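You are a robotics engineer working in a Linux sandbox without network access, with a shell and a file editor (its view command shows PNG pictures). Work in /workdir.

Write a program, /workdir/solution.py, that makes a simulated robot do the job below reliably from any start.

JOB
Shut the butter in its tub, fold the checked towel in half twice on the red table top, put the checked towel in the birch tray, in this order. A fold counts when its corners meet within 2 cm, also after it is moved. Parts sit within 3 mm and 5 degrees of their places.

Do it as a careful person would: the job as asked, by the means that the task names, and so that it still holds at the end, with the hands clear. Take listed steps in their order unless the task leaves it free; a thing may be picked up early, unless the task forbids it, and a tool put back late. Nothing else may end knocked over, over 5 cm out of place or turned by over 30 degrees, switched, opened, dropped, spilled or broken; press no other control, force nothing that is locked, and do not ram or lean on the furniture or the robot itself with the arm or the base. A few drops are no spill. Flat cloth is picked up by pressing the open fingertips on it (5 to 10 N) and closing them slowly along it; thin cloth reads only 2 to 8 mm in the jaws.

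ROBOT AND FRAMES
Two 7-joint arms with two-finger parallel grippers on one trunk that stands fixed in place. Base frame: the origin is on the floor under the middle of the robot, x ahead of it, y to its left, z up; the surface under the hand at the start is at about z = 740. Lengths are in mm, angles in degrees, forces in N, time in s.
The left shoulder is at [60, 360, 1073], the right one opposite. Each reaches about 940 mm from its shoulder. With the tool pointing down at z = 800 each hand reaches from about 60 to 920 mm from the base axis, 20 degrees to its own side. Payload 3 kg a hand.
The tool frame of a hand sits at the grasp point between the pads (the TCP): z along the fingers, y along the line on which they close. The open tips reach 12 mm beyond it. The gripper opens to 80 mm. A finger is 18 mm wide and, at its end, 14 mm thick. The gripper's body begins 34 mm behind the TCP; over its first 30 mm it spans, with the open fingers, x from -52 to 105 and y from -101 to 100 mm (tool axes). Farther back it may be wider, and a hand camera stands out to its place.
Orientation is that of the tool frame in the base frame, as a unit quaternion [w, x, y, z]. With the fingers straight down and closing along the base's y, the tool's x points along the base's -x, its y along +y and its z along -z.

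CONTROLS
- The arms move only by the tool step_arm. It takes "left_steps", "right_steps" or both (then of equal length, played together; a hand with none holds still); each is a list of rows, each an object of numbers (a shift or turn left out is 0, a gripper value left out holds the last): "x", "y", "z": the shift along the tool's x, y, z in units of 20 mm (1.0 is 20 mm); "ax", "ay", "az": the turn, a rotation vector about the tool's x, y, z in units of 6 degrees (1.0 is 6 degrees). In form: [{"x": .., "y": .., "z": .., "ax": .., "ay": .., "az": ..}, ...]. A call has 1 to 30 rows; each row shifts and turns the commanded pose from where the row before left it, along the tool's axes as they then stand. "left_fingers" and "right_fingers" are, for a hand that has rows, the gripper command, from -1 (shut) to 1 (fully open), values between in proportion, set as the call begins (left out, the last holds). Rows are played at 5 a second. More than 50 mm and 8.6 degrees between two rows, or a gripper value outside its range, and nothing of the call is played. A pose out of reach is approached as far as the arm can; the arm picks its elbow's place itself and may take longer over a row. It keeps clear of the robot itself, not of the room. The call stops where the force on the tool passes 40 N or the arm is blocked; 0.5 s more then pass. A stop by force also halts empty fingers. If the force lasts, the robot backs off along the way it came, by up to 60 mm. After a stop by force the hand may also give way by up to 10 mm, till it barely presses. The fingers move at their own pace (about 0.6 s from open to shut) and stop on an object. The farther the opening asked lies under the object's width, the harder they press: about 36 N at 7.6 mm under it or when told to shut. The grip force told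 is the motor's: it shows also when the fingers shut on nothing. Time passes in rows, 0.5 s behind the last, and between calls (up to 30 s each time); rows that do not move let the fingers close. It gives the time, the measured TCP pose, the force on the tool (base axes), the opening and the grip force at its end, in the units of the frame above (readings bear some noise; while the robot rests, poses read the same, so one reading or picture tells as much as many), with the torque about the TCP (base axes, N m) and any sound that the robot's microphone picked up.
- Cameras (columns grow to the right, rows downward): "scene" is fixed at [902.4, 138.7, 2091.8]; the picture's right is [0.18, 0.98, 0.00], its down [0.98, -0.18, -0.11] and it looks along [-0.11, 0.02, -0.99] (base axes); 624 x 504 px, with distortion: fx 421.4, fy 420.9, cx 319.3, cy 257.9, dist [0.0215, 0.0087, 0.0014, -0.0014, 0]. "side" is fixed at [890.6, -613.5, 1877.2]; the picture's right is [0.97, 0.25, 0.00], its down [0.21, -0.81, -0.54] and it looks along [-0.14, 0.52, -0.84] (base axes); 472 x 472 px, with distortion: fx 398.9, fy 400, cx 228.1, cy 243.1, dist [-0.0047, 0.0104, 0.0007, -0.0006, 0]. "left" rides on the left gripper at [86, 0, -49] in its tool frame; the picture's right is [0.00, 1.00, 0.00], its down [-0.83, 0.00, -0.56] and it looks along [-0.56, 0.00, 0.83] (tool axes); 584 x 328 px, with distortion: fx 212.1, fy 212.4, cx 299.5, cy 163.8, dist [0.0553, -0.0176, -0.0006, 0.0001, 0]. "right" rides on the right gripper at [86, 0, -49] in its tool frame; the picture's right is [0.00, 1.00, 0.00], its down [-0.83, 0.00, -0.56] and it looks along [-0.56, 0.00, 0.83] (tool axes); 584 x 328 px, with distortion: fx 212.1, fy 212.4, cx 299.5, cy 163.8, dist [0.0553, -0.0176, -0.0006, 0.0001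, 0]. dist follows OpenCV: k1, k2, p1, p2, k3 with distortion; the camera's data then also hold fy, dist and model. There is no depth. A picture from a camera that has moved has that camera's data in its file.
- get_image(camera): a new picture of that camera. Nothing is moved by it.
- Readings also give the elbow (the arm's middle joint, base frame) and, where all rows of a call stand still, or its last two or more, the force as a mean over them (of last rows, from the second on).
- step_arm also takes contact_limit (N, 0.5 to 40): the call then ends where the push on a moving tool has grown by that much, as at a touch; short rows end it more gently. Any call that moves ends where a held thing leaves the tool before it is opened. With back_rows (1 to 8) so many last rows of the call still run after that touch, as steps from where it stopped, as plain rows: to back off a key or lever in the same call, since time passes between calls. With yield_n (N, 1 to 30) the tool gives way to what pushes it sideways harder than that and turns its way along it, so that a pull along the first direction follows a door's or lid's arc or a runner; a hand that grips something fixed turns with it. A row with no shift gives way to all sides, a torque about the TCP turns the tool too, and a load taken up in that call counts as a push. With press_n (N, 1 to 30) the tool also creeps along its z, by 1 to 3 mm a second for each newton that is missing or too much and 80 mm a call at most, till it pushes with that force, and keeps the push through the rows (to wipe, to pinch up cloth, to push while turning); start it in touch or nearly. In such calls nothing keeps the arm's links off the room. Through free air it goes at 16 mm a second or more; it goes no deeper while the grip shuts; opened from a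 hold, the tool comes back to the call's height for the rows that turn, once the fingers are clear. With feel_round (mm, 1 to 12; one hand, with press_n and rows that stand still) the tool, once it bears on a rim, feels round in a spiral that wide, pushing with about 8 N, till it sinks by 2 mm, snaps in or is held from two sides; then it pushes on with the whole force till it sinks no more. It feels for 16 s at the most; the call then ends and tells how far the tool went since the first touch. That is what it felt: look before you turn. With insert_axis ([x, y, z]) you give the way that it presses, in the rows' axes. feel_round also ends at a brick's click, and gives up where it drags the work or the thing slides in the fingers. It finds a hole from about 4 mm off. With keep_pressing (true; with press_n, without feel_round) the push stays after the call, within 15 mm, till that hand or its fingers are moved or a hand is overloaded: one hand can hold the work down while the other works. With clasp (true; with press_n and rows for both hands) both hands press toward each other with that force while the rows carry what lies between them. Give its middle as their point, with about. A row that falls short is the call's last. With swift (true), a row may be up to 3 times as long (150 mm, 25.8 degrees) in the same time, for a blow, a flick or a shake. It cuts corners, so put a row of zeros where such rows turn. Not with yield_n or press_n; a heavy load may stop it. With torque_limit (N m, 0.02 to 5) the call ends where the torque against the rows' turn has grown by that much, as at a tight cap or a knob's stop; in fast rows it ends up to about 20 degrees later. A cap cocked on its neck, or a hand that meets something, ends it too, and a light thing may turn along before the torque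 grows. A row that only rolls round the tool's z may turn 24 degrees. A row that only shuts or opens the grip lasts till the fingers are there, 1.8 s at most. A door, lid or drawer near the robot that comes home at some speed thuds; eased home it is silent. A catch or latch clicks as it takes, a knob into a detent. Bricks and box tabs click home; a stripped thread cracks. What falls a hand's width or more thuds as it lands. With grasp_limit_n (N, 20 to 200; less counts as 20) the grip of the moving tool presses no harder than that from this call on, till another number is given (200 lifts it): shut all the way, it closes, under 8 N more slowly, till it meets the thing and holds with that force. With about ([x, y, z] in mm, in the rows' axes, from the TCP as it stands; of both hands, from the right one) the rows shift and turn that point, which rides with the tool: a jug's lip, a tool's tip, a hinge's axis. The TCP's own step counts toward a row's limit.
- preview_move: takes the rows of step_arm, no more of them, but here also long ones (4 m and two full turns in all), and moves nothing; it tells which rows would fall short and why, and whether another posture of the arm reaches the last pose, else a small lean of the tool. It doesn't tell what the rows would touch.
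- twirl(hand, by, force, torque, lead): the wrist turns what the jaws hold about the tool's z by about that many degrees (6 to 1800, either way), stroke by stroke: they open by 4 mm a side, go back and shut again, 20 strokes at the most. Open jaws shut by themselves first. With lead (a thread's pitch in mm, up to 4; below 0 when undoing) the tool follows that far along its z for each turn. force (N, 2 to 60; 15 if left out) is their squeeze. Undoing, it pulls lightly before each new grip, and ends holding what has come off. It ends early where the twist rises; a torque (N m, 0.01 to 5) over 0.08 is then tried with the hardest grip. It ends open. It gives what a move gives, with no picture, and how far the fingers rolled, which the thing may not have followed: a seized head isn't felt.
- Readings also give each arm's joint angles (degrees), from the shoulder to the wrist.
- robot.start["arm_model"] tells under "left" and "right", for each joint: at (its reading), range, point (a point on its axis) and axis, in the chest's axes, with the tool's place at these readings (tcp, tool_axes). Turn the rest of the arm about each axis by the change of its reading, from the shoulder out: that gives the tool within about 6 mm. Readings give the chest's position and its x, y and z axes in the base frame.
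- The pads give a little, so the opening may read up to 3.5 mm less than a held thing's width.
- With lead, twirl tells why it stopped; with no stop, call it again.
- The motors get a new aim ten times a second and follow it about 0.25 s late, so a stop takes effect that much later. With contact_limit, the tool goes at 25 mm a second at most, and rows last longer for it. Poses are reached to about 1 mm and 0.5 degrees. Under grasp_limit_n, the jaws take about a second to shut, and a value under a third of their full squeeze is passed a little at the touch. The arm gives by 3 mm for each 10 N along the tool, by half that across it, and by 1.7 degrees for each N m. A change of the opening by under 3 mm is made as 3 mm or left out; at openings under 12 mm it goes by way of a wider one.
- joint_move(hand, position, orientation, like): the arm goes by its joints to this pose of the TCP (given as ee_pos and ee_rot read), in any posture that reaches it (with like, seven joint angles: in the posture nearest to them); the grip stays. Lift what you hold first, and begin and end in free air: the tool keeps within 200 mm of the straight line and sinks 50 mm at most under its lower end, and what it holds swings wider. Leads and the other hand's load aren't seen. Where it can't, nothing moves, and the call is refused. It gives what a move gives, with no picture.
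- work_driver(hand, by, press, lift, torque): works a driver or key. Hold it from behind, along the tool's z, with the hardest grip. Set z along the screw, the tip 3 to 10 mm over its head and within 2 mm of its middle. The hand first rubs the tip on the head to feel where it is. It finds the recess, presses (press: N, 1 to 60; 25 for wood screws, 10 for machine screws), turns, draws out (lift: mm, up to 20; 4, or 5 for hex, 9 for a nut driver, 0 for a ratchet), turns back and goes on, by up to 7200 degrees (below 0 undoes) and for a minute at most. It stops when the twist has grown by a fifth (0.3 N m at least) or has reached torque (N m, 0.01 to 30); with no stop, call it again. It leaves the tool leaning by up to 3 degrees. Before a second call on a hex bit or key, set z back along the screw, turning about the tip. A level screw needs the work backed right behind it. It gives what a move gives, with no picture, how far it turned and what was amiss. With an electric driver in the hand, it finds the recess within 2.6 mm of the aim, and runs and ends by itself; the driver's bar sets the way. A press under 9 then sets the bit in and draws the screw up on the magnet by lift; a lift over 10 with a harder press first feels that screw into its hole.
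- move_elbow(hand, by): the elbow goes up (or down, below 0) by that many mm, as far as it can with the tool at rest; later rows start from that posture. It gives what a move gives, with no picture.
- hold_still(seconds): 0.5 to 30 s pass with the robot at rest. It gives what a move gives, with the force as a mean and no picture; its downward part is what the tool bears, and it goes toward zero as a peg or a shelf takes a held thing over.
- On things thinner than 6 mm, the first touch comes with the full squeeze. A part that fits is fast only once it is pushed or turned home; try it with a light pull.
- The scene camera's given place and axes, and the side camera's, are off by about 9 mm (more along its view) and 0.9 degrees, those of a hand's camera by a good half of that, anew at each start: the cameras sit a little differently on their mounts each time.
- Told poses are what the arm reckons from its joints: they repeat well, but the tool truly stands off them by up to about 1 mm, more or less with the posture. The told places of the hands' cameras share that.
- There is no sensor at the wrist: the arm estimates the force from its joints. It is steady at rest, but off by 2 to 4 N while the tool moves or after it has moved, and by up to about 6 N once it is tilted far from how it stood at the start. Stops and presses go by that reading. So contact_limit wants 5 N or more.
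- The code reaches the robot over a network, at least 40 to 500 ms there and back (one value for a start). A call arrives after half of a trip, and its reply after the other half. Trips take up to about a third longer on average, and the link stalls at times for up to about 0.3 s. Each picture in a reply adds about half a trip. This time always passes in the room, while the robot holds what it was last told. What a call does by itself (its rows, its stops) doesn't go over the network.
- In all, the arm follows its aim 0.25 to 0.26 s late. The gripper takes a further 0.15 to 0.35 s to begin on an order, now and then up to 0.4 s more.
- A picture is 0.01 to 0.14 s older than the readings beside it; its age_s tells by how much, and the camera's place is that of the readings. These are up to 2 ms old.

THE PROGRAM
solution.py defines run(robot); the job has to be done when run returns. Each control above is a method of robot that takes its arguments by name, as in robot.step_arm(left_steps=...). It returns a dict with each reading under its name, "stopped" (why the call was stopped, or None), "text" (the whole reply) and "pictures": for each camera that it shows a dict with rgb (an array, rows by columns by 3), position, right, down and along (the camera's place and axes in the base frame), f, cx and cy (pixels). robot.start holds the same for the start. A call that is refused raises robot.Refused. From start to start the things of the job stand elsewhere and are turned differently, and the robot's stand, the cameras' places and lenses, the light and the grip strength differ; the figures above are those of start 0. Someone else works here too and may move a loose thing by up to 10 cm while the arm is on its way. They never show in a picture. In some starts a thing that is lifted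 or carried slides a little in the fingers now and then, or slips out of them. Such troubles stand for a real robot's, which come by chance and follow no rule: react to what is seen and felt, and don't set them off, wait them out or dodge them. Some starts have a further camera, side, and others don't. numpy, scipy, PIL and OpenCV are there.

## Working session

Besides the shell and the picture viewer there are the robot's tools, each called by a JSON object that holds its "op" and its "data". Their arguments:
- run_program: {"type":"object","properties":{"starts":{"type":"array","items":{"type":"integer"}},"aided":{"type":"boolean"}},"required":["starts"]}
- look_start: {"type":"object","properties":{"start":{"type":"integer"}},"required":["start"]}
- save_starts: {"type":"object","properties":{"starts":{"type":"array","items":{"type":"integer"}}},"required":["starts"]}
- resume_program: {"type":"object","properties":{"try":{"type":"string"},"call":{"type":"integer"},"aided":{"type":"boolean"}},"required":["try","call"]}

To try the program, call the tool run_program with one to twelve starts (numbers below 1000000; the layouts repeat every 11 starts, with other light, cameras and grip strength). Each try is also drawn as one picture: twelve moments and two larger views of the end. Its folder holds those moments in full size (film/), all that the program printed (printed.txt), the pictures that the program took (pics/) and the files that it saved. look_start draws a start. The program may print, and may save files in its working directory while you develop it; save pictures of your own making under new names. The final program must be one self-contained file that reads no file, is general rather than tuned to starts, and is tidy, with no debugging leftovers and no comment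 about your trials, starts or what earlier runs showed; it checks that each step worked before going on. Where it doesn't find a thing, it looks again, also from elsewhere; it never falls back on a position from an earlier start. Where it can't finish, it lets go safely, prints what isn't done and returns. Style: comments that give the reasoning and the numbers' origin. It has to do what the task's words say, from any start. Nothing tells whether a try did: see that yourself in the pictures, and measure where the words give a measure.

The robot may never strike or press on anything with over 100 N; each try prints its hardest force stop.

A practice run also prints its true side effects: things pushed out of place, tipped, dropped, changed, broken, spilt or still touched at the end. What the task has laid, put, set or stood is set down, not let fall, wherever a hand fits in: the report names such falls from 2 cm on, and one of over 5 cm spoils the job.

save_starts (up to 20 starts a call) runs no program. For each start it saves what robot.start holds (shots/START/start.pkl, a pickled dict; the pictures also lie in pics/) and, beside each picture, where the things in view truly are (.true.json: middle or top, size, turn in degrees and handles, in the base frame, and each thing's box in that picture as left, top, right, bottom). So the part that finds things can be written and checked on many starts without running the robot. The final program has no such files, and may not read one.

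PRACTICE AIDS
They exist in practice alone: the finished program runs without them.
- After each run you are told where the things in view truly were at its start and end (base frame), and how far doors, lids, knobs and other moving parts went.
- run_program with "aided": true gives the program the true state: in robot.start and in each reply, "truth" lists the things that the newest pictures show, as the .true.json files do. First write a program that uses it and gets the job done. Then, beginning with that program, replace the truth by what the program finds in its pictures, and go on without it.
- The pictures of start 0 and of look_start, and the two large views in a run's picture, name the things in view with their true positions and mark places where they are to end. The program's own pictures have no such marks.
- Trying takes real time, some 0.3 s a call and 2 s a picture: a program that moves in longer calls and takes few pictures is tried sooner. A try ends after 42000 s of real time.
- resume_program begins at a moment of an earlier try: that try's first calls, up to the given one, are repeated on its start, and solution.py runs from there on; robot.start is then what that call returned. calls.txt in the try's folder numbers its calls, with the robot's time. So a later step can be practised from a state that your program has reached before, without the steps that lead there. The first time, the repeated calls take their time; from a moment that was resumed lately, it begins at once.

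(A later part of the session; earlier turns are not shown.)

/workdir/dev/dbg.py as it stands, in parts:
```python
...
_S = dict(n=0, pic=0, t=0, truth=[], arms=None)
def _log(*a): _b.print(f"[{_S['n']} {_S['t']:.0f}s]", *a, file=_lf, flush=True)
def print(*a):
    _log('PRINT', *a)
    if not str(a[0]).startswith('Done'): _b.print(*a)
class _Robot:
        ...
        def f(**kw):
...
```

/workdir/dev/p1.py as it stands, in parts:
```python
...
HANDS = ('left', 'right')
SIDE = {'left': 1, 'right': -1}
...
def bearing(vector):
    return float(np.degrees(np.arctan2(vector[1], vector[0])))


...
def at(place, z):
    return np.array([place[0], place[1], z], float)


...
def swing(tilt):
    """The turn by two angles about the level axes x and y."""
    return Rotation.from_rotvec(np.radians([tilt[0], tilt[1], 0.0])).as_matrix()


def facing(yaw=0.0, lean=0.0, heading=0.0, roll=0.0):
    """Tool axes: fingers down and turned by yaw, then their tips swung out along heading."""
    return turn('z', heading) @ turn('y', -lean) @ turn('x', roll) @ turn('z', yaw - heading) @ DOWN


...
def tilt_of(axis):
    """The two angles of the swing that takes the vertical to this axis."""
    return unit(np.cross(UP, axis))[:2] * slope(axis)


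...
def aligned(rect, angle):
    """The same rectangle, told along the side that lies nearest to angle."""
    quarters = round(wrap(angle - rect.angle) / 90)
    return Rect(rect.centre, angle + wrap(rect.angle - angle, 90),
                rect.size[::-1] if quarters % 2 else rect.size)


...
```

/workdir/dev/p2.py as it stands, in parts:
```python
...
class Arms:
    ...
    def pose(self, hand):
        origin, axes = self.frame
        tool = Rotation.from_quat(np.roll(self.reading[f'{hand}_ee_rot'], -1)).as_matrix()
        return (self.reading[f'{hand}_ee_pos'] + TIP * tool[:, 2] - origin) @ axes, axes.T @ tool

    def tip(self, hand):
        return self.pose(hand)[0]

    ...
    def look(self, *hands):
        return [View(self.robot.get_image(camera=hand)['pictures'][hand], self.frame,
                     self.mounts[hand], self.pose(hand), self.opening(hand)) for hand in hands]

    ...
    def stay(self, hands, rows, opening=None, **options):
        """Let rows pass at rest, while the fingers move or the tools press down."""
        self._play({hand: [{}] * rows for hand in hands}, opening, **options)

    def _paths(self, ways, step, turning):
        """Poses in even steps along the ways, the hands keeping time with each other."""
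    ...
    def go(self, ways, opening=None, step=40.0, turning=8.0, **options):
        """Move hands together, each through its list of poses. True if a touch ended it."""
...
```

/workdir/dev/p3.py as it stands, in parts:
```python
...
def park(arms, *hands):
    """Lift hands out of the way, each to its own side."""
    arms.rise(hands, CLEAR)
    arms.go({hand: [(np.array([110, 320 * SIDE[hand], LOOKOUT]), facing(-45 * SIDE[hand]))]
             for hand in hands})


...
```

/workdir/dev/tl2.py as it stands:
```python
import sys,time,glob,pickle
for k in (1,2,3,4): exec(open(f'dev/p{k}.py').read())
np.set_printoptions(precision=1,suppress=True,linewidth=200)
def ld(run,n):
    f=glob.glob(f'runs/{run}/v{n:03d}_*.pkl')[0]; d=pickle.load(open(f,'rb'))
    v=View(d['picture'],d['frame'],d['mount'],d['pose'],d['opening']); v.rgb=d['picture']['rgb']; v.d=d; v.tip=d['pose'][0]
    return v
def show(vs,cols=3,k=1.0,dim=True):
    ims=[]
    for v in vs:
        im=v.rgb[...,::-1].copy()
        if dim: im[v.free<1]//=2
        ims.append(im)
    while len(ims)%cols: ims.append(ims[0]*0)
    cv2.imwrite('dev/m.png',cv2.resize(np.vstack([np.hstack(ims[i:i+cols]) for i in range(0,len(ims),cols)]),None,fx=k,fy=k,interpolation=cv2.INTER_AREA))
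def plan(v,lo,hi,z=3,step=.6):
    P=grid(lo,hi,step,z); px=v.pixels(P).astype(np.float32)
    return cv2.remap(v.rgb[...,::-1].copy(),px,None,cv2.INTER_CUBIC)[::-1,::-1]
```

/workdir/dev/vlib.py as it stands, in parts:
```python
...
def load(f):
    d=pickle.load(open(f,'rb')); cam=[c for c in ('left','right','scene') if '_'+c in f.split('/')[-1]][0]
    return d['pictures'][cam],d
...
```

```bash
cd /workdir; cat > dev/x1.py <<'E'
def preview(robot, arms, ways):
    paths = arms._paths(ways, 80, 16)
    rows = {h+'_steps': list(map(arms._row, p, p[1:])) for h, p in paths.items()}
    return robot.preview_move(**rows)['text'][:400].replace('\n', ' ')
def experiment(robot, arms, L, st):
    tw = aligned(L.towel, 0); mid = tw.centre[1]
    def W(points, lean, spread=57, roll=12, hands=HANDS):
        return {h: [(np.array([x, mid + SIDE[h] * spread, z]), facing(-90 * SIDE[h], lean, 0, -roll * SIDE[h])) for x, z in points] for h in hands}
    arms.go(W([(-50, 80)], 70, 170), opening=76)
    for lean in (80, 90, 100):
        for spread, roll in ((57, 12), (198, 0)):
            w = W([(-55, 60), (-55, 3), (-5, 3)], lean, spread, roll)
            _log('preview', lean, spread, preview(robot, arms, w))
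    _S['trace'] = 'g'
    def trial(lean, stages, name):
        c = np.cos(np.radians(lean)) / 2
        _log('TRIAL', name, lean)
        _S['trace'] = None
        arms.go(W([(-55, 60), (-55, 3)], lean), opening=76)
        _S['trace'] = 'g'
        arms.go(W([(stages[0][0] + 76 * c, 3)], lean), step=20)
        for lx, w in stages[1:]:
            arms.go(W([(lx + w * c, 3)], lean), opening=w)
        arms.stay(HANDS, 4, 0)
        _log('elbows', arms.reading['left_elbow'], arms.reading['right_elbow'], arms.reading['left_joint angles'])
        arms.look(*HANDS)
        _S['trace'] = None
        arms.stay(HANDS, 3, 76)
        arms.go(W([(-55, 3), (-55, 60)], lean))
    scoop = [(-4, 76), (-4, 56), (-5, 40), (-7, 24), (-8, 0)]
    for k in range(3): trial(70, scoop, 'scoop')
    trial(70, [(-19, 76)], 'old')
    trial(70, scoop, 'scoop')
E
python3 dev/mkres.py x1 023_start1:181 023_start22:168 023_start30:173
```

```text
023_start1:181 181 246.3 s get_image 2 [[195.2, -1.4], 89.2, [158.3, 455.2]] [319.2, 455.2]
023_start22:168 168 218.5 s get_image 2 [[196.1, -0.1], 91.4, [157.8, 452.5]] [319.5, 452.5]
023_start30:173 173 226.1 s get_image 2 [[196.3, 1.0], 88.6, [158.0, 453.1]] [319.3, 453.1]
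```

{"op": "resume_program", "data": {"try": "023_start1", "call": 181, "aided": true}}

```text
start 1: the program ran to its end; ended at 321 s after 58 calls; force stops 0; side effects: none; picture: runs/024_start1/film.png
truly, at the start (base frame, mm): butter tub middle [860.0, 335.0, 770.0], turned -53.0 degrees; fluted butter pat middle [580.0, 341.0, 766.0], turned -80.0 degrees; butter tub lid middle [719.0, 302.0, 759.0], turned -82.0 degrees; checked towel middle [780.0, -5.0, 742.0], its own corners [[631.0, -233.0, 741.0], [929.0, -232.0, 741.0], [933.0, 224.0, 741.0], [625.0, 224.0, 741.0]], 98% lying open; red table top top [820.0, -55.0, 740.0], turned -90.0 degrees; birch tray top [810.0, -401.0, 745.0], turned -84.0 degrees; round butter board middle [580.0, 341.0, 744.0], turned -80.0 degrees
truly, at the end (base frame, mm): butter tub middle [860.0, 335.0, 770.0], turned -54.0 degrees; fluted butter pat middle [859.0, 335.0, 770.0], turned -81.0 degrees; butter tub lid middle [860.0, 335.0, 811.0], turned -81.0 degrees; checked towel middle [701.0, 6.0, 740.0], its own corners [[929.0, 74.0, 743.0], [927.0, 81.0, 741.0], [503.0, 83.0, 704.0], [501.0, 82.0, 710.0]], 50% lying open; red table top top [820.0, -55.0, 740.0], turned -90.0 degrees; birch tray top [810.0, -401.0, 745.0], turned -84.0 degrees; round butter board middle [580.0, 341.0, 744.0], turned -80.0 degrees
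```

```bash
cd /workdir; grep -n "tray" runs/023_start22/log.txt | cut -c1-150; cat > dev/t9.py <<'E'
exec(open('dev/tl2.py').read())
fs=sorted(glob.glob('runs/023_start22/v*.pkl')); ns=[int(f.split('/v')[1][:3]) for f in fs]
ns=[n for n in ns if 106<=n<=112 or 183<=n<=198]; print(ns)
show([ld('023_start22',n) for n in ns][:9],3,0.7)
E
python3 dev/t9.py
```

```text
25:[109 137s] tray None 
26:[110 137s] tray [ 289.9 -400.6] -3.6 [304. 237.] err [3.6 3.3]
28:[114 142s] find_towel [269.4  -8.4] -0.1 [306.2 455.8] stray 3.8 true [[119, -237, 0], [417, -238, 0], [424, 218, 0], [116, 220, 0]] d01,32 298 308
32:[123 154s] find_towel [173.3  -7. ] 0.9 [319.5 452.5] stray 2.1 true [[18, -237, 0], [335, -231, 0], [328, 221, 0], [12, 218, 0]] d01,32 317 316 d0
36:[132 165s] find_towel [131.2  -6.5] -0.2 [319.5 452. ] stray 2.1 true [[-22, -236, -12], [291, -232, 0], [290, 218, 0], [-24, 220, -10]] d01,32 313
48:[146 187s] find_towel [164.8  -5.2] -0.2 [159.9 455.2] stray 2.3 true [[239, -233, 2], [247, -230, 0], [244, 220, 0], [238, 220, 2]] d01,32 8 6 d03
53:[157 205s] find_towel [195.7  -1.2] 87.4 [157.2 452.5] stray 1.9 true [[426, 56, 2], [424, 65, 0], [-21, 84, -14], [-23, 77, -11]] d01,32 9 7 d03,1
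57:[168 218s] find_towel [196.1  -0.1] 91.4 [157.8 452.5] stray 2.0 true [[422, 73, 2], [420, 82, 0], [-24, 69, -18], [-26, 63, -15]] d01,32 9 7 d03,1
69:[182 243s] find_towel [185.1   2.7] 93.2 [157.8 227.3] stray 1.6 true [[294, 82, 2], [291, 89, 0], [282, 85, 5], [293, 80, 4]] d01,32 7 12 d03,12 3
71:[185 246s] tray None 
72:[186 246s] tray None 
73:[189 248s] tray None 
74:[190 248s] tray None 
75:[193 250s] tray None 
76:[194 250s] tray None 
77:[197 253s] tray None 
78:[198 253s] tray None 
79:[198 253s] PRINT Setback: the birch tray isn't to be seen.
80:[202 256s] tray None 
81:[203 256s] tray None 
82:[206 259s] tray None 
83:[207 259s] tray None 
84:[210 261s] tray None 
85:[211 261s] tray None 
86:[214 263s] tray None 
87:[215 263s] tray None 
88:[215 263s] PRINT Setback: the birch tray isn't to be seen.
89:[219 266s] tray None 
90:[220 266s] tray None 
91:[223 269s] tray None 
92:[224 269s] tray None 
93:[227 271s] tray None 
94:[228 271s] tray None 
95:[231 273s] tray None 
96:[232 273s] tray None 
97:[232 273s] PRINT Setback: the birch tray isn't to be seen.
98:[236 276s] tray None 
99:[237 276s] tray None 
100:[240 279s] tray None 
101:[241 279s] tray None 
102:[244 281s] tray None 
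103:[245 281s] tray None 
104:[248 283s] tray [ 281.8 -408. ] -3.6 [305. 235.] err [-4.5 -4.1]
106:[252 285s] find_towel [184.9   2.7] 93.6 [159.5 229.6] stray 1.8 true [[294, 82, 2], [291, 89, 0], [282, 85, 5], [293, 80, 4]] d01,32 7 12 d03,12 
110:[263 301s] find_towel [164.7 -18.4] 238.3 [167.5 226. ] stray 0.9 true [[26, -23, 2], [24, -30, 0], [34, -32, 5], [28, -21, 4]] d01,32 7 12 d03,12
114:[274 314s] find_towel [ 92.4 -21.5] 236.0 [158.1 226.7] stray 1.6 true [[-38, -20, -17], [-35, -27, -28], [-35, -29, -3], [-39, -19, -8]] d01,32 1
115:[275 315s]   tr lay_in_tray4 [(array([ 98.9,   6.4, 149.9]), 79.8)] true [[-38, -20, -17], [-35, -27, -28], [-35, -29, -3], [-39, -19, -8]] d01,32
116:[276 318s]   tr lay_in_tray4 [(array([107.6, 321.4, 292.8]), 79.8)] true [[-38, -20, -17], [-35, -27, -28], [-35, -29, -3], [-39, -19, -8]] d01,32
117:[277 319s]   tr lay_in_tray4 [(array([272.4, -87.3, 192.5]), 75.9)] true [[-38, -20, -17], [-35, -27, -28], [-35, -29, -3], [-39, -19, -8]] d01,32
118:[278 320s]   tr lay_in_tray4 [(array([272.4, -87.3, 192.5]), 75.9)] true [[-38, -20, -17], [-35, -27, -28], [-35, -29, -3], [-39, -19, -8]] d01,32
119:[279 321s]   tr lay_in_tray4 [(array([272.4, -86.8, 191.9]), 75.9)] true [[-38, -20, -17], [-35, -27, -28], [-35, -29, -3], [-39, -19, -8]] d01,32
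120:[280 324s]   tr lay_in_tray4 [(array([272.4, -87. , 191.7]), 0.0)] true [[-38, -20, -17], [-35, -27, -28], [-35, -29, -3], [-39, -19, -8]] d01,32 
121:[281 325s]   tr lay_in_tray4 [(array([273.2, -86.6, 191.6]), 75.9)] true [[-38, -20, -17], [-35, -27, -28], [-35, -29, -3], [-39, -19, -8]] d01,32
122:[282 326s]   tr lay_in_tray4 [(array([272.9, -85.8, 191.8]), 75.9)] true [[-38, -20, -17], [-35, -27, -28], [-35, -29, -3], [-39, -19, -8]] d01,32
124:[286 329s] tray None 
125:[287 329s] tray None 
126:[290 332s] tray None 
127:[291 332s] tray None 
128:[294 334s] tray None 
129:[295 334s] tray None 
130:[298 337s] tray None 
131:[299 337s] tray None 
132:[299 337s] PRINT Setback: the birch tray isn't to be seen.
133:[303 341s] tray None 
134:[304 341s] tray None 
135:[307 343s] tray None 
136:[308 343s] tray None 
137:[311 345s] tray None 
138:[312 345s] tray None 
139:[315 348s] tray None 
140:[316 348s] tray None 
141:[316 348s] PRINT Setback: the birch tray isn't to be seen.
143:[317 349s] PRINT Not done: put it in the tray.
[109, 110, 185, 186, 189, 190, 193, 194, 197, 198]
```

View /workdir/dev/m.png

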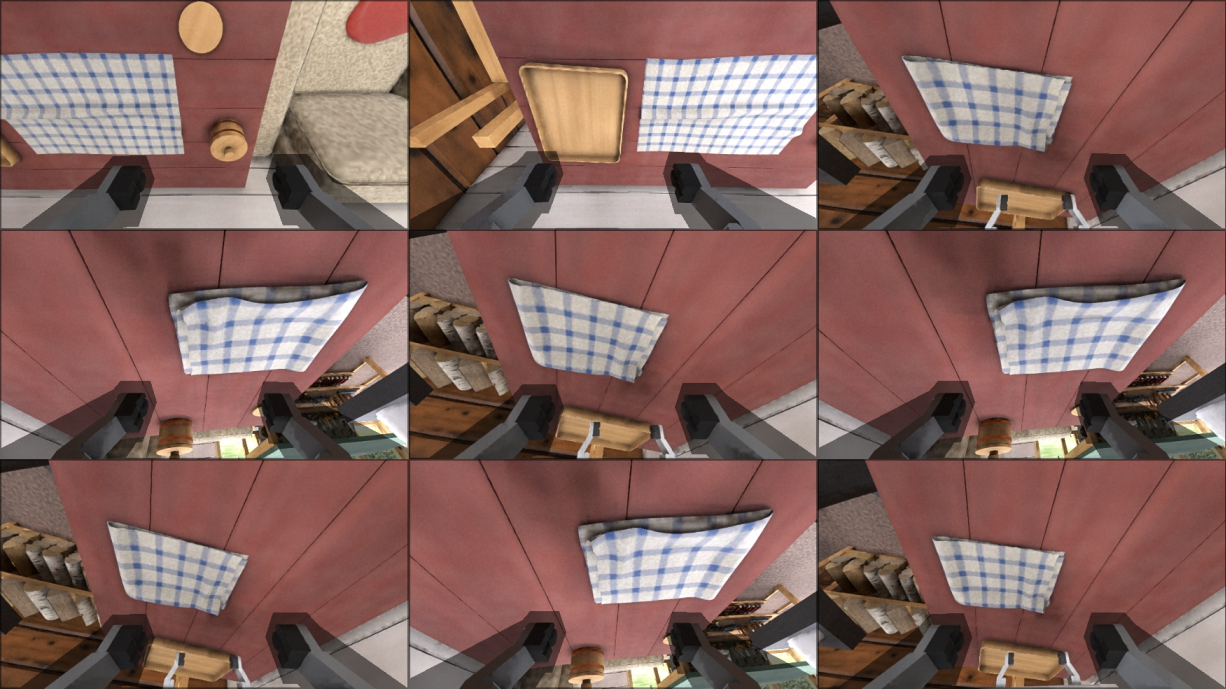

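```bash
cd /workdir; cut -c1-520 runs/024_start1/log.txt | sed 's/true \[\[[^]]*\], \[[^]]*\],/true/; s/array//g'; sed -n 178,192p runs/023_start22/calls.txt
```

```text
[0 0s] resume 023_start1 181 246.3
[2 250s] preview 80 57 every row is in reach
[3 250s] preview 80 198 every row is in reach
[4 250s] preview 90 57 left hand would fall short: row 3 (row 3: the arm would meet the robot's body; short by 9.0 mm and 0.0 degrees; another posture of the arm reaches the last pose) right hand would fall short: row 3 (row 3: the arm would meet the robot's body; short by 5.0 mm and 0.0 degrees; another posture of the arm reaches the last pose)
[5 250s] preview 90 198 left hand would fall short: row 4 (row 4: the arm would meet the robot's body; short by 23.0 mm and 0.0 degrees; another posture of the arm reaches the last pose) right hand would fall short: row 4 (row 4: the arm would meet the robot's body; short by 17.0 mm and 0.0 degrees; another posture of the arm reaches the last pose)
[6 250s] preview 100 57 left hand would fall short: row 4 (row 4: the arm would meet the robot's body; short by 46.0 mm and 0.0 degrees; another posture of the arm reaches the last pose) right hand would fall short: row 4 (row 4: the arm would meet the robot's body; short by 34.0 mm and 0.0 degrees; another posture of the arm reaches the last pose)
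[7 250s] preview 100 198 left hand would fall short: row 4 (row 4: the arm would meet the robot's body; short by 55.0 mm and 0.0 degrees; another posture of the arm reaches the last pose) right hand would fall short: row 4 (row 4: the arm would meet the robot's body; short by 46.0 mm and 0.0 degrees; another posture of the arm reaches the last pose)
[7 250s] TRIAL scoop 70
[9 254s]   tr g [(([-2. , 58.5,  6.6]), 75.9), (([ -1.8, -61.2,   6.6]), 75.9)] true [-22, 80, -16], [-23, 74, -14]] d01,32 7 6 d03,12 448 445
[10 256s]   tr g [(([-5.8, 57.7,  7.6]), 56.1), (([ -4.8, -60.8,   7.6]), 56.1)] true [-24, 79, -12], [-24, 73, -12]] d01,32 7 5 d03,12 449 447
[11 258s]   tr g [(([-9.9, 58.1,  6.4]), 39.9), (([ -8.5, -60.5,   7.3]), 39.9)] true [-23, 79, -9], [-26, 73, -5]] d01,32 7 7 d03,12 451 446
[12 259s]   tr g [(([-14.3,  58.3,   7.4]), 24.1), (([-13.4, -61.2,   6.3]), 24.1)] true [-28, 79, 3], [-29, 72, 6]] d01,32 7 7 d03,12 454 451
[13 261s]   tr g [(([-18.8,  57.6,   8.6]), 3.0), (([-18.8, -61.2,   8.3]), 2.6)] true [-27, 79, 11], [-28, 73, 13]] d01,32 7 6 d03,12 453 450
[14 262s]   tr g [(([-18.8,  57.6,   8.6]), 3.0), (([-18.8, -61.2,   8.3]), 2.6)] true [-27, 79, 11], [-28, 73, 13]] d01,32 7 6 d03,12 453 450
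[14 262s] elbows [310.9, 267.0, 1260.1] [310.1, -265.2, 1261.1] [12.6, 41.7, 26.0, 139.5, -154.9, 76.1, 77.1]
[18 267s] TRIAL scoop 70
[20 270s]   tr g [(([-2.1, 57.9,  7.4]), 76.6), (([ -1.7, -61. ,   6.3]), 75.9)] true [-24, 80, -17], [-25, 75, -16]] d01,32 7 5 d03,12 450 447
[21 271s]   tr g [(([-5.7, 57.6,  7. ]), 56.4), (([ -4.8, -60.4,   7.6]), 55.8)] true [-26, 79, -16], [-26, 74, -14]] d01,32 7 5 d03,12 451 449
[22 272s]   tr g [(([-10. ,  58.5,   7. ]), 40.3), (([ -9. , -61.1,   6.4]), 39.9)] true [-30, 78, -9], [-30, 74, -7]] d01,32 7 4 d03,12 455 453
[23 274s]   tr g [(([-14.5,  57.9,   7.1]), 24.4), (([-13. , -61.6,   7.2]), 23.8)] true [-32, 78, 2], [-31, 74, 4]] d01,32 7 4 d03,12 456 455
[24 275s]   tr g [(([-18.5,  57.5,   8.3]), 3.0), (([-18.6, -61.1,   7.9]), 2.6)] true [-31, 78, 14], [-31, 74, 15]] d01,32 7 4 d03,12 455 453
[25 276s]   tr g [(([-18.5,  57.5,   8.2]), 3.0), (([-18.7, -61.1,   7.8]), 2.6)] true [-31, 78, 14], [-31, 74, 15]] d01,32 7 4 d03,12 455 453
[25 276s] elbows [309.0, 265.0, 1262.0] [309.9, -266.2, 1260.1] [13.2, 41.2, 25.5, 139.3, -154.1, 74.8, 77.1]
[29 280s] TRIAL scoop 70
[31 284s]   tr g [(([-1.9, 58.5,  7.6]), 75.9), (([ -1.8, -61. ,   6.9]), 75.6)] true [-25, 80, -22], [-25, 77, -19]] d01,32 7 4 d03,12 449 447
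[32 285s]   tr g [(([-5.9, 58.1,  7.5]), 55.8), (([ -4.7, -60.4,   7.2]), 55.4)] true [-28, 78, -12], [-30, 75, -8]] d01,32 7 5 d03,12 454 450
[33 287s]   tr g [(([-9.8, 57.8,  6.4]), 39.9), (([ -8.7, -61.5,   7.1]), 39.6)] true [-28, 78, -6], [-31, 75, 2]] d01,32 7 9 d03,12 455 450
[34 288s]   tr g [(([-13.9,  57.7,   7.4]), 23.8), (([-13.5, -60.9,   7. ]), 23.8)] true [-30, 77, 4], [-30, 76, 15]] d01,32 7 11 d03,12 454 452
[35 290s]   tr g [(([-19.1,  57.3,   8.3]), 3.0), (([-18.4, -60.5,   7. ]), 3.3)] true [-30, 76, 12], [-32, 76, 15]] d01,32 7 3 d03,12 452 448
[36 291s]   tr g [(([-19.1,  57.2,   8.3]), 3.0), (([-18.3, -60.6,   7. ]), 3.3)] true [-30, 76, 12], [-32, 76, 15]] d01,32 7 3 d03,12 452 448
[36 291s] elbows [309.1, 265.1, 1261.0] [311.1, -265.9, 1258.9] [13.1, 41.3, 25.6, 139.4, -154.4, 75.2, 77.3]
[40 296s] TRIAL old 70
[42 299s]   tr g [(([-18.3,  57.6,   7. ]), 75.9), (([-17. , -61. ,   6.5]), 76.6)] true [-18, 76, -32], [-19, 77, -29]] d01,32 7 3 d03,12 440 437
[43 301s]   tr g [(([-18.2,  57.6,   7.5]), 2.6), (([-17.4, -61. ,   6.6]), 1.7)] true [-13, 78, -35], [-2, 76, 2]] d01,32 7 38 d03,12 422 432
[43 301s] elbows [309.0, 263.1, 1261.0] [310.2, -264.1, 1260.0] [13.7, 41.2, 24.9, 139.2, -154.4, 74.8, 78.0]
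[47 306s] TRIAL scoop 70
[49 309s]   tr g [(([-1.9, 58.3,  6.9]), 75.6), (([ -1.5, -60.5,   7.2]), 75.6)] true [1, 78, -36], [-2, 67, -4]] d01,32 7 33 d03,12 422 418
[50 310s]   tr g [(([-5.8, 57.3,  6.7]), 55.4), (([ -6. , -61.1,   7.1]), 55.8)] true [0, 78, -36], [-1, 67, -3]] d01,32 7 34 d03,12 421 419
[51 312s]   tr g [(([-9.8, 58.1,  6.8]), 39.6), (([ -8.5, -61. ,   7. ]), 40.3)] true [-1, 78, -37], [-1, 71, 0]] d01,32 7 37 d03,12 421 420
[52 313s]   tr g [(([-14.6,  57.7,   6.9]), 23.8), (([-12.2, -60.8,   6.8]), 24.1)] true [-10, 79, -35], [-8, 77, 2]] d01,32 7 37 d03,12 428 429
[53 315s]   tr g [(([-19.4,  58. ,   7.1]), 14.2), (([-18.7, -61.1,   7.8]), 0.0)] true [-12, 79, -35], [-17, 75, 0]] d01,32 7 35 d03,12 437 431
[54 317s]   tr g [(([-19.3,  57.9,   7.2]), 14.2), (([-18.7, -61.1,   7.8]), 0.0)] true [-12, 79, -35], [-17, 75, 0]] d01,32 7 35 d03,12 437 431
[54 317s] elbows [307.8, 264.0, 1262.1] [309.0, -265.1, 1261.0] [13.6, 41.1, 25.0, 139.4, -154.5, 74.5, 77.6]
178 241.0 s step_arm
179 242.1 s step_arm
180 243.3 s step_arm
181 243.4 s get_image
182 243.5 s get_image
183 244.6 s step_arm
184 245.7 s step_arm
185 245.8 s get_image
186 246.2 s get_image
187 247.4 s step_arm
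188 248.1 s step_arm
189 248.2 s get_image
190 248.4 s get_image
191 249.5 s step_arm
192 250.4 s step_arm
```

```bash
cd /workdir; sed -n 57,70p runs/023_start22/log.txt | cut -c1-150; cat > dev/t9.py <<'E'
exec(open('dev/tl2.py').read())
fs=sorted(glob.glob('runs/023_start22/v*.pkl'))
for f in fs:
    n=int(f.split('/v')[1][:3])
    if 165<n<300:
        d=pickle.load(open(f,'rb')); p,a=d['pose']; t=tilt_of(-a[:,2])
        print(n,f.split('_')[-1][:-4],p,t,round(bearing(-(swing(t).T@a)[:,0])))
E
python3 dev/t9.py; ls runs/023_start22/film; python3 - <<'E'
import json,glob
f=sorted(glob.glob('/workdir/runs/023_start22/pics/*18[56]*.json')); print(f)
if f: print(open(f[0]).read()[:600])
E
```

```text
[168 218s] find_towel [196.1  -0.1] 91.4 [157.8 452.5] stray 2.0 true [[422, 73, 2], [420, 82, 0], [-24, 69, -18], [-26, 63, -15]] d01,32 9 7 d03,12 4
[169 223s]   tr fold2 [(array([-41. , 165.2, 107.1]), 75.9), (array([ -26.2, -174.3,  110. ]), 75.9)] true [[422, 73, 2], [420, 82, 0], [-24, 69, -18]
[170 225s]   tr fold2 [(array([-68.9,  50.7,   6.1]), 75.9), (array([-63.4, -63.4,   6.6]), 75.9)] true [[422, 73, 2], [420, 82, 0], [-24, 69, -18], [
[171 226s]   tr fold2 [(array([-19.7,  52. ,   6.9]), 75.9), (array([-17.2, -62.9,   7.5]), 75.9)] true [[422, 73, 2], [420, 82, 0], [-24, 69, -18], [
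[172 228s]   tr fold2 [(array([-19.8,  52. ,   7. ]), 11.5), (array([-17.2, -62.8,   7.6]), 9.8)] true [[422, 73, 2], [420, 82, 0], [-25, 66, 4], [-30
[172 228s] grip_edge [11.5, 9.8]
[173 233s]   tr fold2 [(array([ 47.9,  52.2, 214.9]), 2.8), (array([ 51.5, -63.1, 214.3]), 2.8)] true [[284, 80, 2], [281, 88, 0], [48, 68, 217], [48,
[175 233s] measure [220.    5.6] 3.9 [135.8 153.4] 1.8 true [[284, 80, 2], [281, 88, 0], [48, 68, 217], [49, 62, 224]] d01,32 8 9 d03,12 323 319
[176 237s]   tr fold2 [(array([258.9,  68.3,  27.6]), 2.8), (array([266.9, -47.1,  27.5]), 2.8)] true [[294, 80, 2], [291, 88, 0], [258, 82, 30], [260
[177 239s]   tr fold2 [(array([258. ,  68.5,  25.9]), 69.7), (array([266.4, -47.4,  25.8]), 70.3)] true [[294, 82, 2], [291, 89, 0], [281, 85, 11], [2
[178 241s]   tr fold2 [(array([258.8,  68.2,  98. ]), 69.7), (array([271.3, -45.6,  83.6]), 70.3)] true [[294, 82, 2], [291, 89, 0], [282, 85, 5], [29
[182 243s] measure [185.1   2.7] 93.2 [157.8 227.3] 1.6
[182 243s] find_towel [185.1   2.7] 93.2 [157.8 227.3] stray 1.6 true [[294, 82, 2], [291, 89, 0], [282, 85, 5], [293, 80, 4]] d01,32 7 12 d03,12 3 11
[182 243s] PRINT Done: fold it again.
167 left [196.5 149.6 278.8] [0.3 0.2] -90
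168 right [ 195.2 -150.2  279.6] [-0.2 -0.2] 90
174 left [ 48.4  49.4 203.2] [-12.1  -0.5] -89
175 right [ 51.1 -60.9 202.6] [12.3  0.1] 91
181 left [244.8  79.9 138.9] [-10.2   2.8] -86
182 right [270.5 -44.5 111. ] [11.4  6.6] 93
185 left [236.5  95.8 149.4] [-9.8  2.5] -80
186 right [270.7 -47.7 112.4] [10.8  6.8] 93
189 left [221.4 100.3 158.1] [-8.8  2.3] -75
190 right [270.6 -47.2 112.9] [10.9  6.7] 92
193 left [222.5 127.1 171.9] [-7.9  2.1] -73
194 right [270.9 -50.4 116. ] [11.   6.5] 92
197 left [223.6 134.9 183.5] [-7.   1.7] -80
198 right [271.2 -52.5 118.5] [10.4  6.6] 93
202 left [216.3 146.3 189.5] [-6.5  1.6] -73
203 right [271.2 -55.9 151.6] [10.5  6.9] 92
206 left [203.4 148.6 196.4] [-6.2  1.5] -69
207 right [270.6 -55.7 153.1] [10.5  6.7] 91
210 left [206.7 172.  207.1] [-5.4  1.3] -67
211 right [271.3 -59.8 154.9] [9.8 7.1] 91
214 left [208.8 174.9 214.1] [-5.   1.4] -75
215 right [271.  -63.7 157.5] [9.7 7.2] 92
219 left [202.4 184.7 218.7] [-4.5  1.2] -69
220 right [270.9 -64.5 159.1] [9.9 7.1] 91
223 left [189.2 183.9 223.4] [-4.   0.9] -64
224 right [270.8 -65.2 159.8] [9.3 6.9] 91
227 left [194.  202.7 231.5] [-3.7  1.1] -63
228 right [271.9 -68.9 161.8] [9.3 7.4] 90
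231 left [197.6 202.2 236. ] [-3.4  1.1] -70
232 right [271.7 -72.2 164.5] [9.2 7.5] 91
236 left [192.  210.2 237.9] [-3.  1.] -65
237 right [271.8 -73.  165.7] [8.8 7.3] 91
240 left [179.8 207.  241.8] [-2.7  0.9] -60
241 right [271.1 -73.9 166.1] [8.8 7.3] 90
244 left [186.2 223.9 246.8] [-2.6  0.5] -60
245 right [271.7 -76.9 168.8] [8.7 7.5] 90
248 left [189.2 221.8 250. ] [-2.   0.8] -67
251 left [188.3 204.4 257.4] [-1.8  0.3] -73
252 right [272.4 -83.1 175.6] [7.7 7.6] 92
262 left [158.9 -19.6  72.8] [-0.3  0.4] 28
263 right [270.9 -85.4 178. ] [7.7 7.5] 91
273 left [ 99.1   6.2 138.1] [-0.2 -0.1] -90
274 right [270.5 -87.1 180.8] [7.4 7.9] 91
286 left [111.2 318.9 280.5] [ 0.3 -0.2] -41
287 right [270.8 -88.  180.4] [6.9 7.7] 90
290 left [104.3 307.8 280.1] [ 0.3 -0.2] -39
291 right [270.1 -88.1 181.5] [7.  7.6] 90
294 left [122.6 311.7 281.2] [ 0.2 -0.2] -41
295 right [270.7 -92.1 183.5] [6.5 8. ] 89
298 left [131.1 303.2 280.6] [ 0.2 -0.2] -49
299 right [270.6 -93.8 185.7] [6.4 8. ] 90
00_0s.png
01_25s.png
02_43s.png
03_70s.png
04_88s.png
05_115s.png
06_137s.png
07_171s.png
08_202s.png
09_250s.png
10_294s.png
11_349s.png
['/workdir/runs/023_start22/pics/185_right.json']
{"position": [709.5, -230.4, 1082.5], "right": [-1.0, -0.0091, 0.0017], "down": [-0.0065, 0.8283, 0.5602], "along": [-0.0065, 0.5602, -0.8283], "f": 212.1, "cx": 299.5, "cy": 163.8, "fy": 212.4, "dist": [0.0553, -0.0176, -0.0006, 0.0001, 0], "model": "radial", "age_s": 0.055}
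```

View /workdir/runs/023_start22/film.png

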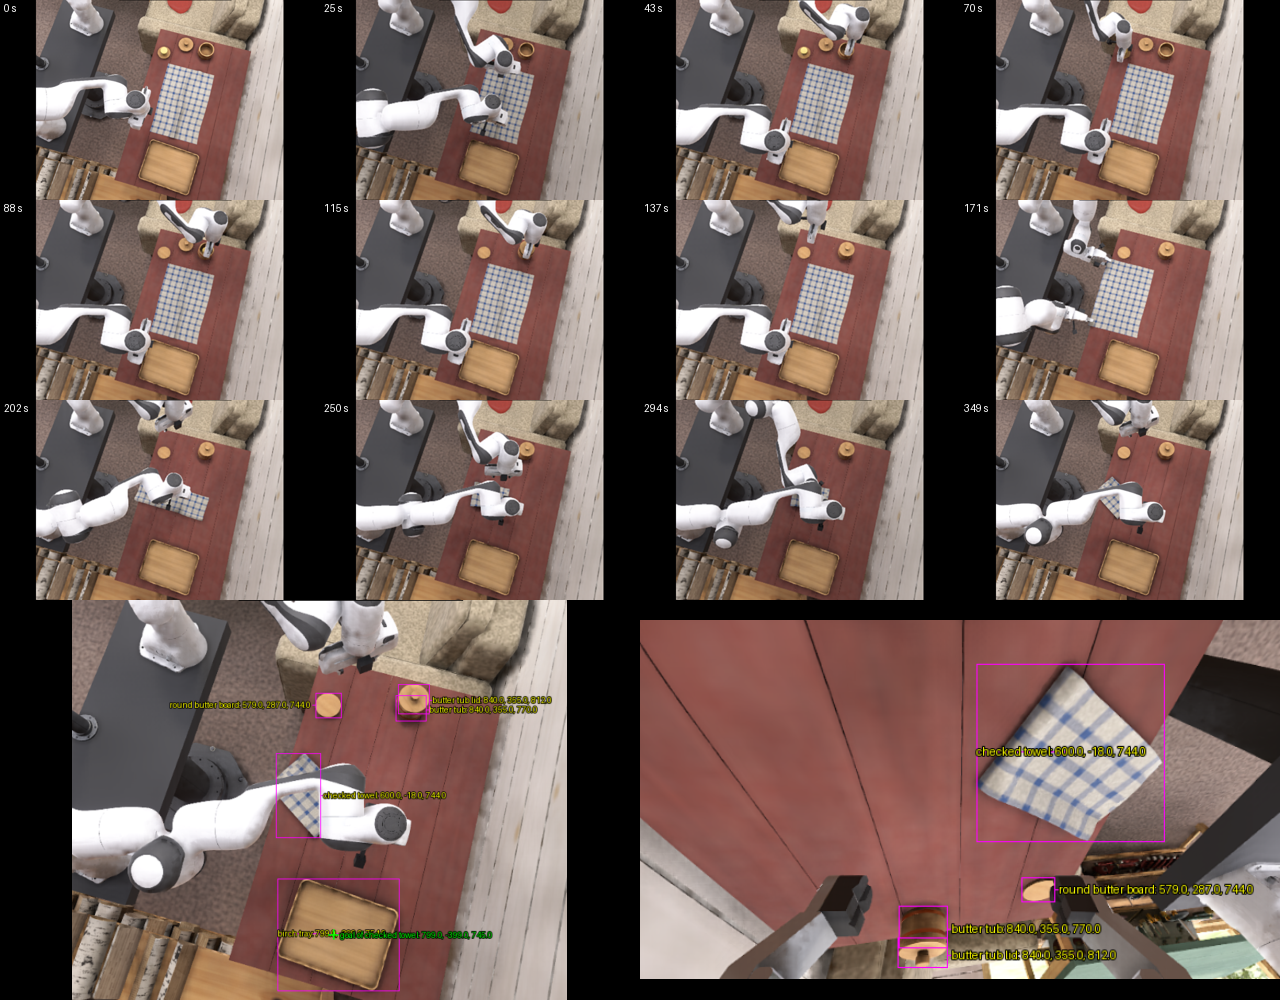

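```bash
cd /workdir; python3 - <<'E'
import pickle,numpy as np
s=pickle.load(open('shots/0/start.pkl','rb'))
m=s['arm_model']
for h in ('left','right'):
    print(h)
    for k,v in m[h].items():
        if isinstance(v,list) and isinstance(v[0],dict):
            for j in v: print('  ',j)
        else: print('  ',k,v)
print([k for k in s])
for n in range(12):
    s=pickle.load(open(f'shots/{n}/start.pkl','rb')); print(n,s['left_joint angles'],s['right_joint angles'])
E
python3 - <<'E'
import cv2,numpy as np
ims=[cv2.imread('/workdir/runs/023_start22/film/'+f) for f in ('08_202s.png','09_250s.png','11_349s.png')]
cv2.imwrite('/workdir/dev/m.png',np.hstack(ims)); print(ims[0].shape)
E
```

```text
left
   at [-52.76, -17.05, 0.77, 147.61, 0.23, 49.3, -52.21]
   range [[-164.0, 164.0], [-99.0, 99.0], [-164.0, 164.0], [6.0, 174.0], [-164.0, 164.0], [-33.0, 179.0], [-209.0, 119.0]]
   point [[60.0, 360.0, 0.0], [60.0, 360.0, 0.0], [3.9, 286.2, 302.1], [52.5, 348.3, 326.3], [264.5, 621.1, 139.3], [264.5, 621.1, 139.3], [318.5, 690.8, 32.5]]
   axis [[0.0, 0.0, -1.0], [-0.7962, 0.6051, 0.0], [0.1774, 0.2335, -0.956], [-0.7883, 0.6153, 0.004], [-0.4655, -0.6005, 0.6502], [-0.7899, 0.6133, 0.001], [-0.0008, -0.0026, 1.0]]
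   slides [False, False, False, False, False, False, False]
   tcp [318.6, 691.1, -67.5]
   tool_axes [[-1.0, 0.0007, -0.0008], [0.0007, 1.0, 0.0026], [0.0008, 0.0026, -1.0]]
right
   at [18.49, 14.08, 4.15, 106.41, -1.17, 59.56, 23.32]
   range [[-164.0, 164.0], [-99.0, 99.0], [-164.0, 164.0], [6.0, 174.0], [-164.0, 164.0], [-33.0, 179.0], [-209.0, 119.0]]
   point [[60.0, -360.0, 0.0], [60.0, -360.0, 0.0], [132.9, -335.6, 306.5], [206.7, -304.7, 286.5], [550.3, -159.9, 163.0], [550.3, -159.9, 163.0], [631.2, -125.3, 56.0]]
   axis [[0.0, 0.0, 1.0], [-0.3171, 0.9484, 0.0], [0.2307, 0.0771, 0.97], [-0.3829, 0.9236, 0.0176], [0.7929, 0.3384, -0.5067], [-0.3925, 0.9198, -0.0001], [0.0, -0.0001, -1.0]]
   slides [False, False, False, False, False, False, False]
   tcp [631.2, -125.3, -44.0]
   tool_axes [[-1.0, 0.0036, 0.0], [0.0036, 1.0, -0.0001], [0.0, -0.0001, -1.0]]
['stopped', 'text', 'time_s', 'left_ee_pos', 'left_ee_rot', 'left_ft_force', 'left_torque', 'left_grip_width', 'left_gripper_force', 'left_joint angles', 'left_elbow', 'right_ee_pos', 'right_ee_rot', 'right_ft_force', 'right_torque', 'right_grip_width', 'right_gripper_force', 'right_joint angles', 'right_elbow', 'chest position', 'chest axes', 'pictures', 'arm_model']
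0 [-52.8, -17.1, 0.8, 147.6, 0.2, 49.3, -52.2] [18.5, 14.1, 4.2, 106.4, -1.2, 59.6, 23.3]
1 [5.3, -5.6, 2.9, 122.2, 0.3, 63.4, 8.1] [22.5, 0.8, 4.0, 116.3, -0.1, 63.0, 26.5]
2 [-1.9, -5.5, -0.2, 121.0, 0.0, 64.5, -2.1] [9.3, 6.4, 5.0, 111.7, -0.6, 61.9, 14.6]
3 [3.1, -30.1, 2.4, 145.2, 1.3, 65.0, 4.6] [19.1, 2.2, 4.6, 123.8, -0.2, 54.0, 23.9]
4 [4.1, -32.5, 3.6, 147.1, 2.2, 65.4, 6.2] [13.7, 13.8, 4.2, 98.7, -1.1, 67.6, 18.2]
5 [-1.4, -3.1, 0.6, 133.2, 0.0, 50.0, -0.8] [18.7, 16.5, 5.2, 106.9, -1.8, 56.7, 24.6]
6 [0.8, -11.9, -0.1, 138.3, 0.0, 53.6, 0.7] [17.5, -12.2, 6.8, 129.7, 1.6, 62.3, 23.4]
7 [4.6, 1.3, -0.2, 121.7, 0.0, 57.0, 4.5] [13.7, -11.3, 6.5, 131.3, 1.5, 59.9, 19.4]
8 [4.0, -31.1, 3.7, 147.5, 2.1, 63.6, 6.2] [11.8, 8.2, 4.5, 105.9, -0.7, 65.8, 16.5]
9 [-51.3, -21.8, -0.2, 142.3, -0.1, 59.5, -51.5] [20.4, -3.9, 4.8, 134.6, 0.4, 49.4, 24.9]
10 [-0.3, -4.9, 2.9, 126.7, 0.3, 58.2, 2.4] [12.6, 5.8, 5.3, 109.6, -0.6, 64.6, 18.1]
11 [4.5, 0.7, -0.1, 115.7, 0.0, 63.6, 4.4] [18.4, 10.3, 4.8, 105.4, -0.9, 64.3, 23.5]
(400, 640, 3)
```

View /workdir/dev/m.png

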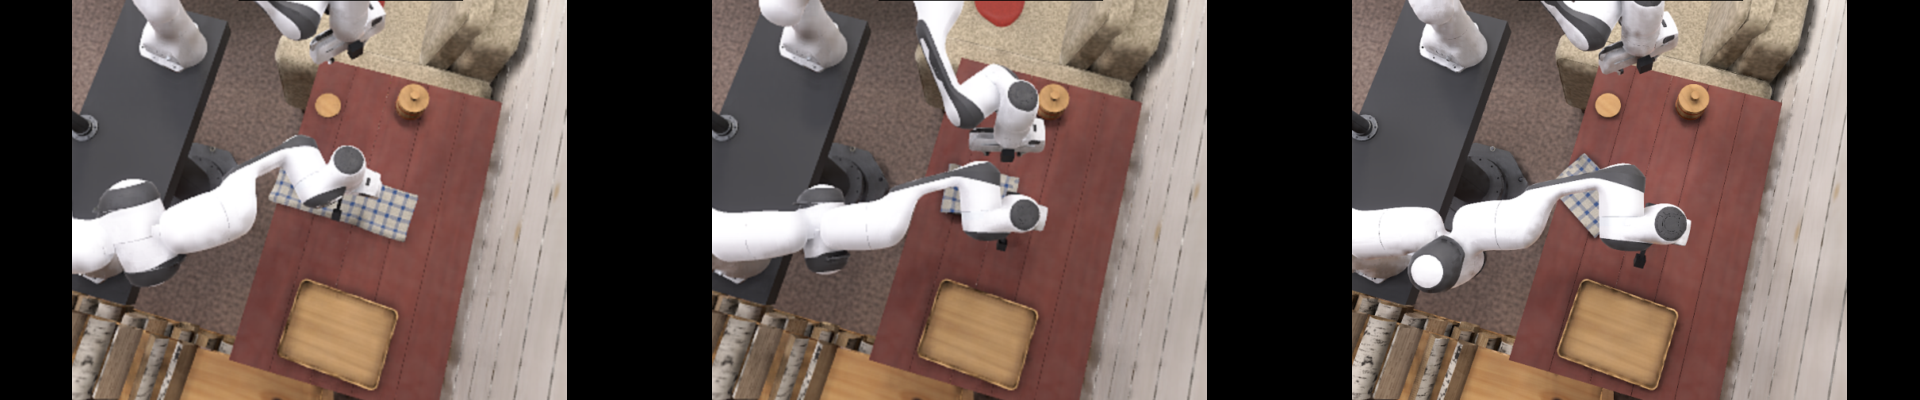

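```bash
cd /workdir; cat > dev/x2.py <<'E'
def J(arms): return [(arms.reading[h+'_joint angles'], arms.reading[h+'_elbow'], arms.tip(h)) for h in HANDS]
def experiment(robot, arms, L, st):
    _log(J(arms))
    up = {h: [(at(arms.tip(h), 130), arms.pose(h)[1])] for h in HANDS}
    for k in range(2):
        arms.go(up, step=25); _log(arms.reading['text'][:700]); _log(J(arms))
    park(arms, *HANDS); _log(arms.reading['text'][:700]); _log(J(arms))
    for h in HANDS:
        try:
            arms.reading = robot.joint_move(hand=h, position=[620, 320*SIDE[h], 1030], orientation=[0,0,1,0], like=[0,0,0,120,0,60,0])
            _log(arms.reading['text'][:300]); _log(J(arms))
        except robot.Refused as e: _log('refused', e)
E
python3 dev/mkres.py x2 023_start22:177
```

```text
023_start22:177 177 238.8 s step_arm 2 [[196.1, -0.1], 91.4, [157.8, 452.5]] [319.5, 452.5]
```

{"op": "resume_program", "data": {"try": "023_start22", "call": 177, "aided": true}}

```text
start 22: the program ran to its end; ended at 250 s after 6 calls; force stops 0; side effects: none; picture: runs/025_start22/film.png
truly, at the start (base frame, mm): butter tub middle [840.0, 356.0, 770.0], turned -112.0 degrees; fluted butter pat middle [579.0, 287.0, 766.0], turned -77.0 degrees; butter tub lid middle [704.0, 378.0, 759.0], turned -96.0 degrees; checked towel middle [780.0, -5.0, 742.0], its own corners [[631.0, -233.0, 741.0], [929.0, -232.0, 741.0], [933.0, 224.0, 741.0], [625.0, 224.0, 741.0]], 98% lying open; red table top top [820.0, -55.0, 740.0], turned -90.0 degrees; birch tray top [799.0, -399.0, 745.0], turned -93.0 degrees; birch tray middle [799.0, -399.0, 754.0], turned -93.0 degrees
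truly, at the end (base frame, mm): butter tub middle [840.0, 355.0, 770.0], turned -112.0 degrees; fluted butter pat middle [838.0, 355.0, 770.0], turned -76.0 degrees; butter tub lid middle [840.0, 355.0, 812.0], turned -96.0 degrees; checked towel middle [697.0, 9.0, 745.0], its own corners [[804.0, 87.0, 743.0], [801.0, 94.0, 741.0], [792.0, 90.0, 746.0], [803.0, 85.0, 745.0]], 26% lying open; red table top top [820.0, -55.0, 740.0], turned -90.0 degrees; birch tray top [799.0, -399.0, 745.0], turned -93.0 degrees; round butter board middle [579.0, 287.0, 744.0], turned -77.0 degrees; birch tray middle [799.0, -399.0, 754.0], turned -93.0 degrees
```

```bash
cd /workdir; cat runs/025_start22/log.txt | cut -c1-400
```

```text
[0 0s] resume 023_start22 177 238.8
[0 0s] [([-3.2, 75.1, 41.8, 56.8, -30.5, 62.0, -56.7], [383.9, 322.8, 1094.9], array([256.9,  64.2,  14.1])), ([6.1, 84.0, 43.1, 35.4, -31.0, 72.7, -67.1], [372.9, -270.0, 1046.1], array([264.3, -46.6,  14.1]))]
[1 240s] time_s: 240.5
left_ee_pos: [768.7, 71.3, 882.5]
left_ee_rot: [0.027, 0.67, 0.732, -0.122]
left_ft_force: [0.1, -1.2, -0.7]
left_torque: [0.19, 0.02, -0.06]
left_grip_width: 69.7
left_gripper_force: 0.1
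left_joint angles: [-6.6, 64.8, 46.6, 60.9, -29.1, 69.6, -54.4]
left_elbow: [375.0, 336.0, 1155.7]
right_ee_pos: [777.0, -43.7, 882.1]
right_ee_rot: [-0.02, 0.721, -0.681, -0.126]
right_ft_force: [-0.7, 1.4, 2.4]
right_torque: [-0.11, 0.1, -0.08]
right_grip_width: 70.3
right_gripper_force: 0.0
right_joint angles: [2.4, 71.4, 44.8, 43.9, -28.6, 78.1, -64.1]
right_elbow: [375.0, -289.0, 1118.1]
left joints allow a turn about the tool's z of: [160.0, -190.0]
right joints allow a turn about the to
[1 240s] [([-6.6, 64.8, 46.6, 60.9, -29.1, 69.6, -54.4], [375.0, 336.0, 1155.7], array([257.3,  64. , 130.3])), ([2.4, 71.4, 44.8, 43.9, -28.6, 78.1, -64.1], [375.0, -289.0, 1118.1], array([264.6, -46.1, 129.9]))]
[2 242s] time_s: 241.5
left_ee_pos: [768.7, 71.3, 882.2]
left_ee_rot: [0.027, 0.67, 0.732, -0.121]
left_ft_force: [0.1, -1.2, -0.7]
left_torque: [0.19, 0.02, -0.05]
left_grip_width: 69.7
left_gripper_force: 0.0
left_joint angles: [-6.6, 64.8, 46.6, 60.9, -29.1, 69.6, -54.4]
left_elbow: [375.0, 336.0, 1155.7]
right_ee_pos: [777.1, -43.7, 882.0]
right_ee_rot: [-0.02, 0.721, -0.681, -0.125]
right_ft_force: [-0.7, 1.3, 2.4]
right_torque: [-0.1, 0.11, -0.08]
right_grip_width: 70.3
right_gripper_force: 0.0
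right_joint angles: [2.4, 71.4, 44.8, 43.8, -28.6, 78.1, -64.1]
right_elbow: [375.0, -289.0, 1118.1]
left joints allow a turn about the tool's z of: [160.0, -190.0]
right joints allow a turn about the to
[2 242s] [([-6.6, 64.8, 46.6, 60.9, -29.1, 69.6, -54.4], [375.0, 336.0, 1155.7], array([257.4,  64. , 130. ])), ([2.4, 71.4, 44.8, 43.8, -28.6, 78.1, -64.1], [375.0, -289.0, 1118.1], array([264.7, -46.1, 129.8]))]
[4 245s] time_s: 245.2
left_ee_pos: [617.0, 324.1, 1032.3]
left_ee_rot: [0.001, 0.378, 0.926, 0.002]
left_ft_force: [-0.1, -0.8, -0.4]
left_torque: [0.1, -0.16, 0.14]
left_grip_width: 69.7
left_gripper_force: 0.0
left_joint angles: [-51.0, 7.0, 56.1, 119.5, -7.1, 56.7, -35.6]
left_elbow: [165.8, 382.1, 1380.9]
right_ee_pos: [623.3, -317.4, 1033.4]
right_ee_rot: [-0.002, -0.386, 0.923, 0.0]
right_ft_force: [-1.3, -0.2, 0.8]
right_torque: [-0.03, 0.01, 0.01]
right_grip_width: 70.3
right_gripper_force: 0.1
right_joint angles: [-50.8, 9.3, 57.0, 117.6, -9.2, 57.8, -34.5]
right_elbow: [173.9, -389.9, 1378.1]
left joints allow a turn about the tool's z of: [200.0, -150.0]
right joints allow a turn about th
[4 245s] [([-51.0, 7.0, 56.1, 119.5, -7.1, 56.7, -35.6], [165.8, 382.1, 1380.9], array([108.7, 320.3, 279.7])), ([-50.8, 9.3, 57.0, 117.6, -9.2, 57.8, -34.5], [173.9, -389.9, 1378.1], array([ 111. , -321.2,  280.8]))]
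[5 248s] time_s: 247.6
left_ee_pos: [619.8, 320.0, 1029.7]
left_ee_rot: [-0.001, 0.001, 1.0, 0.0]
left_ft_force: [-0.5, -0.5, -0.7]
left_torque: [-0.02, -0.16, 0.04]
left_grip_width: 69.7
left_gripper_force: 0.0
left_joint angles: [-1.4, 4.8, 5.6, 118.9, -0.6, 56.5, 4.4]
left_elbow: [167.9, 355.0, 1381.1]
ri
[5 248s] [([-1.4, 4.8, 5.6, 118.9, -0.6, 56.5, 4.4], [167.9, 355.0, 1381.1], array([111.5, 316.2, 277.1])), ([-50.7, 9.3, 57.0, 117.6, -9.3, 57.9, -34.5], [173.9, -389.9, 1378.1], array([ 111.2, -320.9,  280.9]))]
[6 250s] time_s: 250.0
left_ee_pos: [619.8, 320.1, 1029.8]
left_ee_rot: [-0.001, 0.001, 1.0, 0.0]
left_ft_force: [-0.3, -0.5, -0.4]
left_torque: [0.07, -0.06, 0.06]
left_grip_width: 69.7
left_gripper_force: 0.1
left_joint angles: [-1.4, 4.8, 5.6, 118.9, -0.6, 56.5, 4.4]
left_elbow: [167.9, 355.0, 1381.1]
rig
[6 250s] [([-1.4, 4.8, 5.6, 118.9, -0.6, 56.5, 4.4], [167.9, 355.0, 1381.1], array([111.5, 316.3, 277.2])), ([2.6, 4.7, 1.5, 118.8, -0.1, 56.6, 4.3], [167.9, -352.9, 1381.0], array([ 107.7, -323.7,  277.9]))]
```

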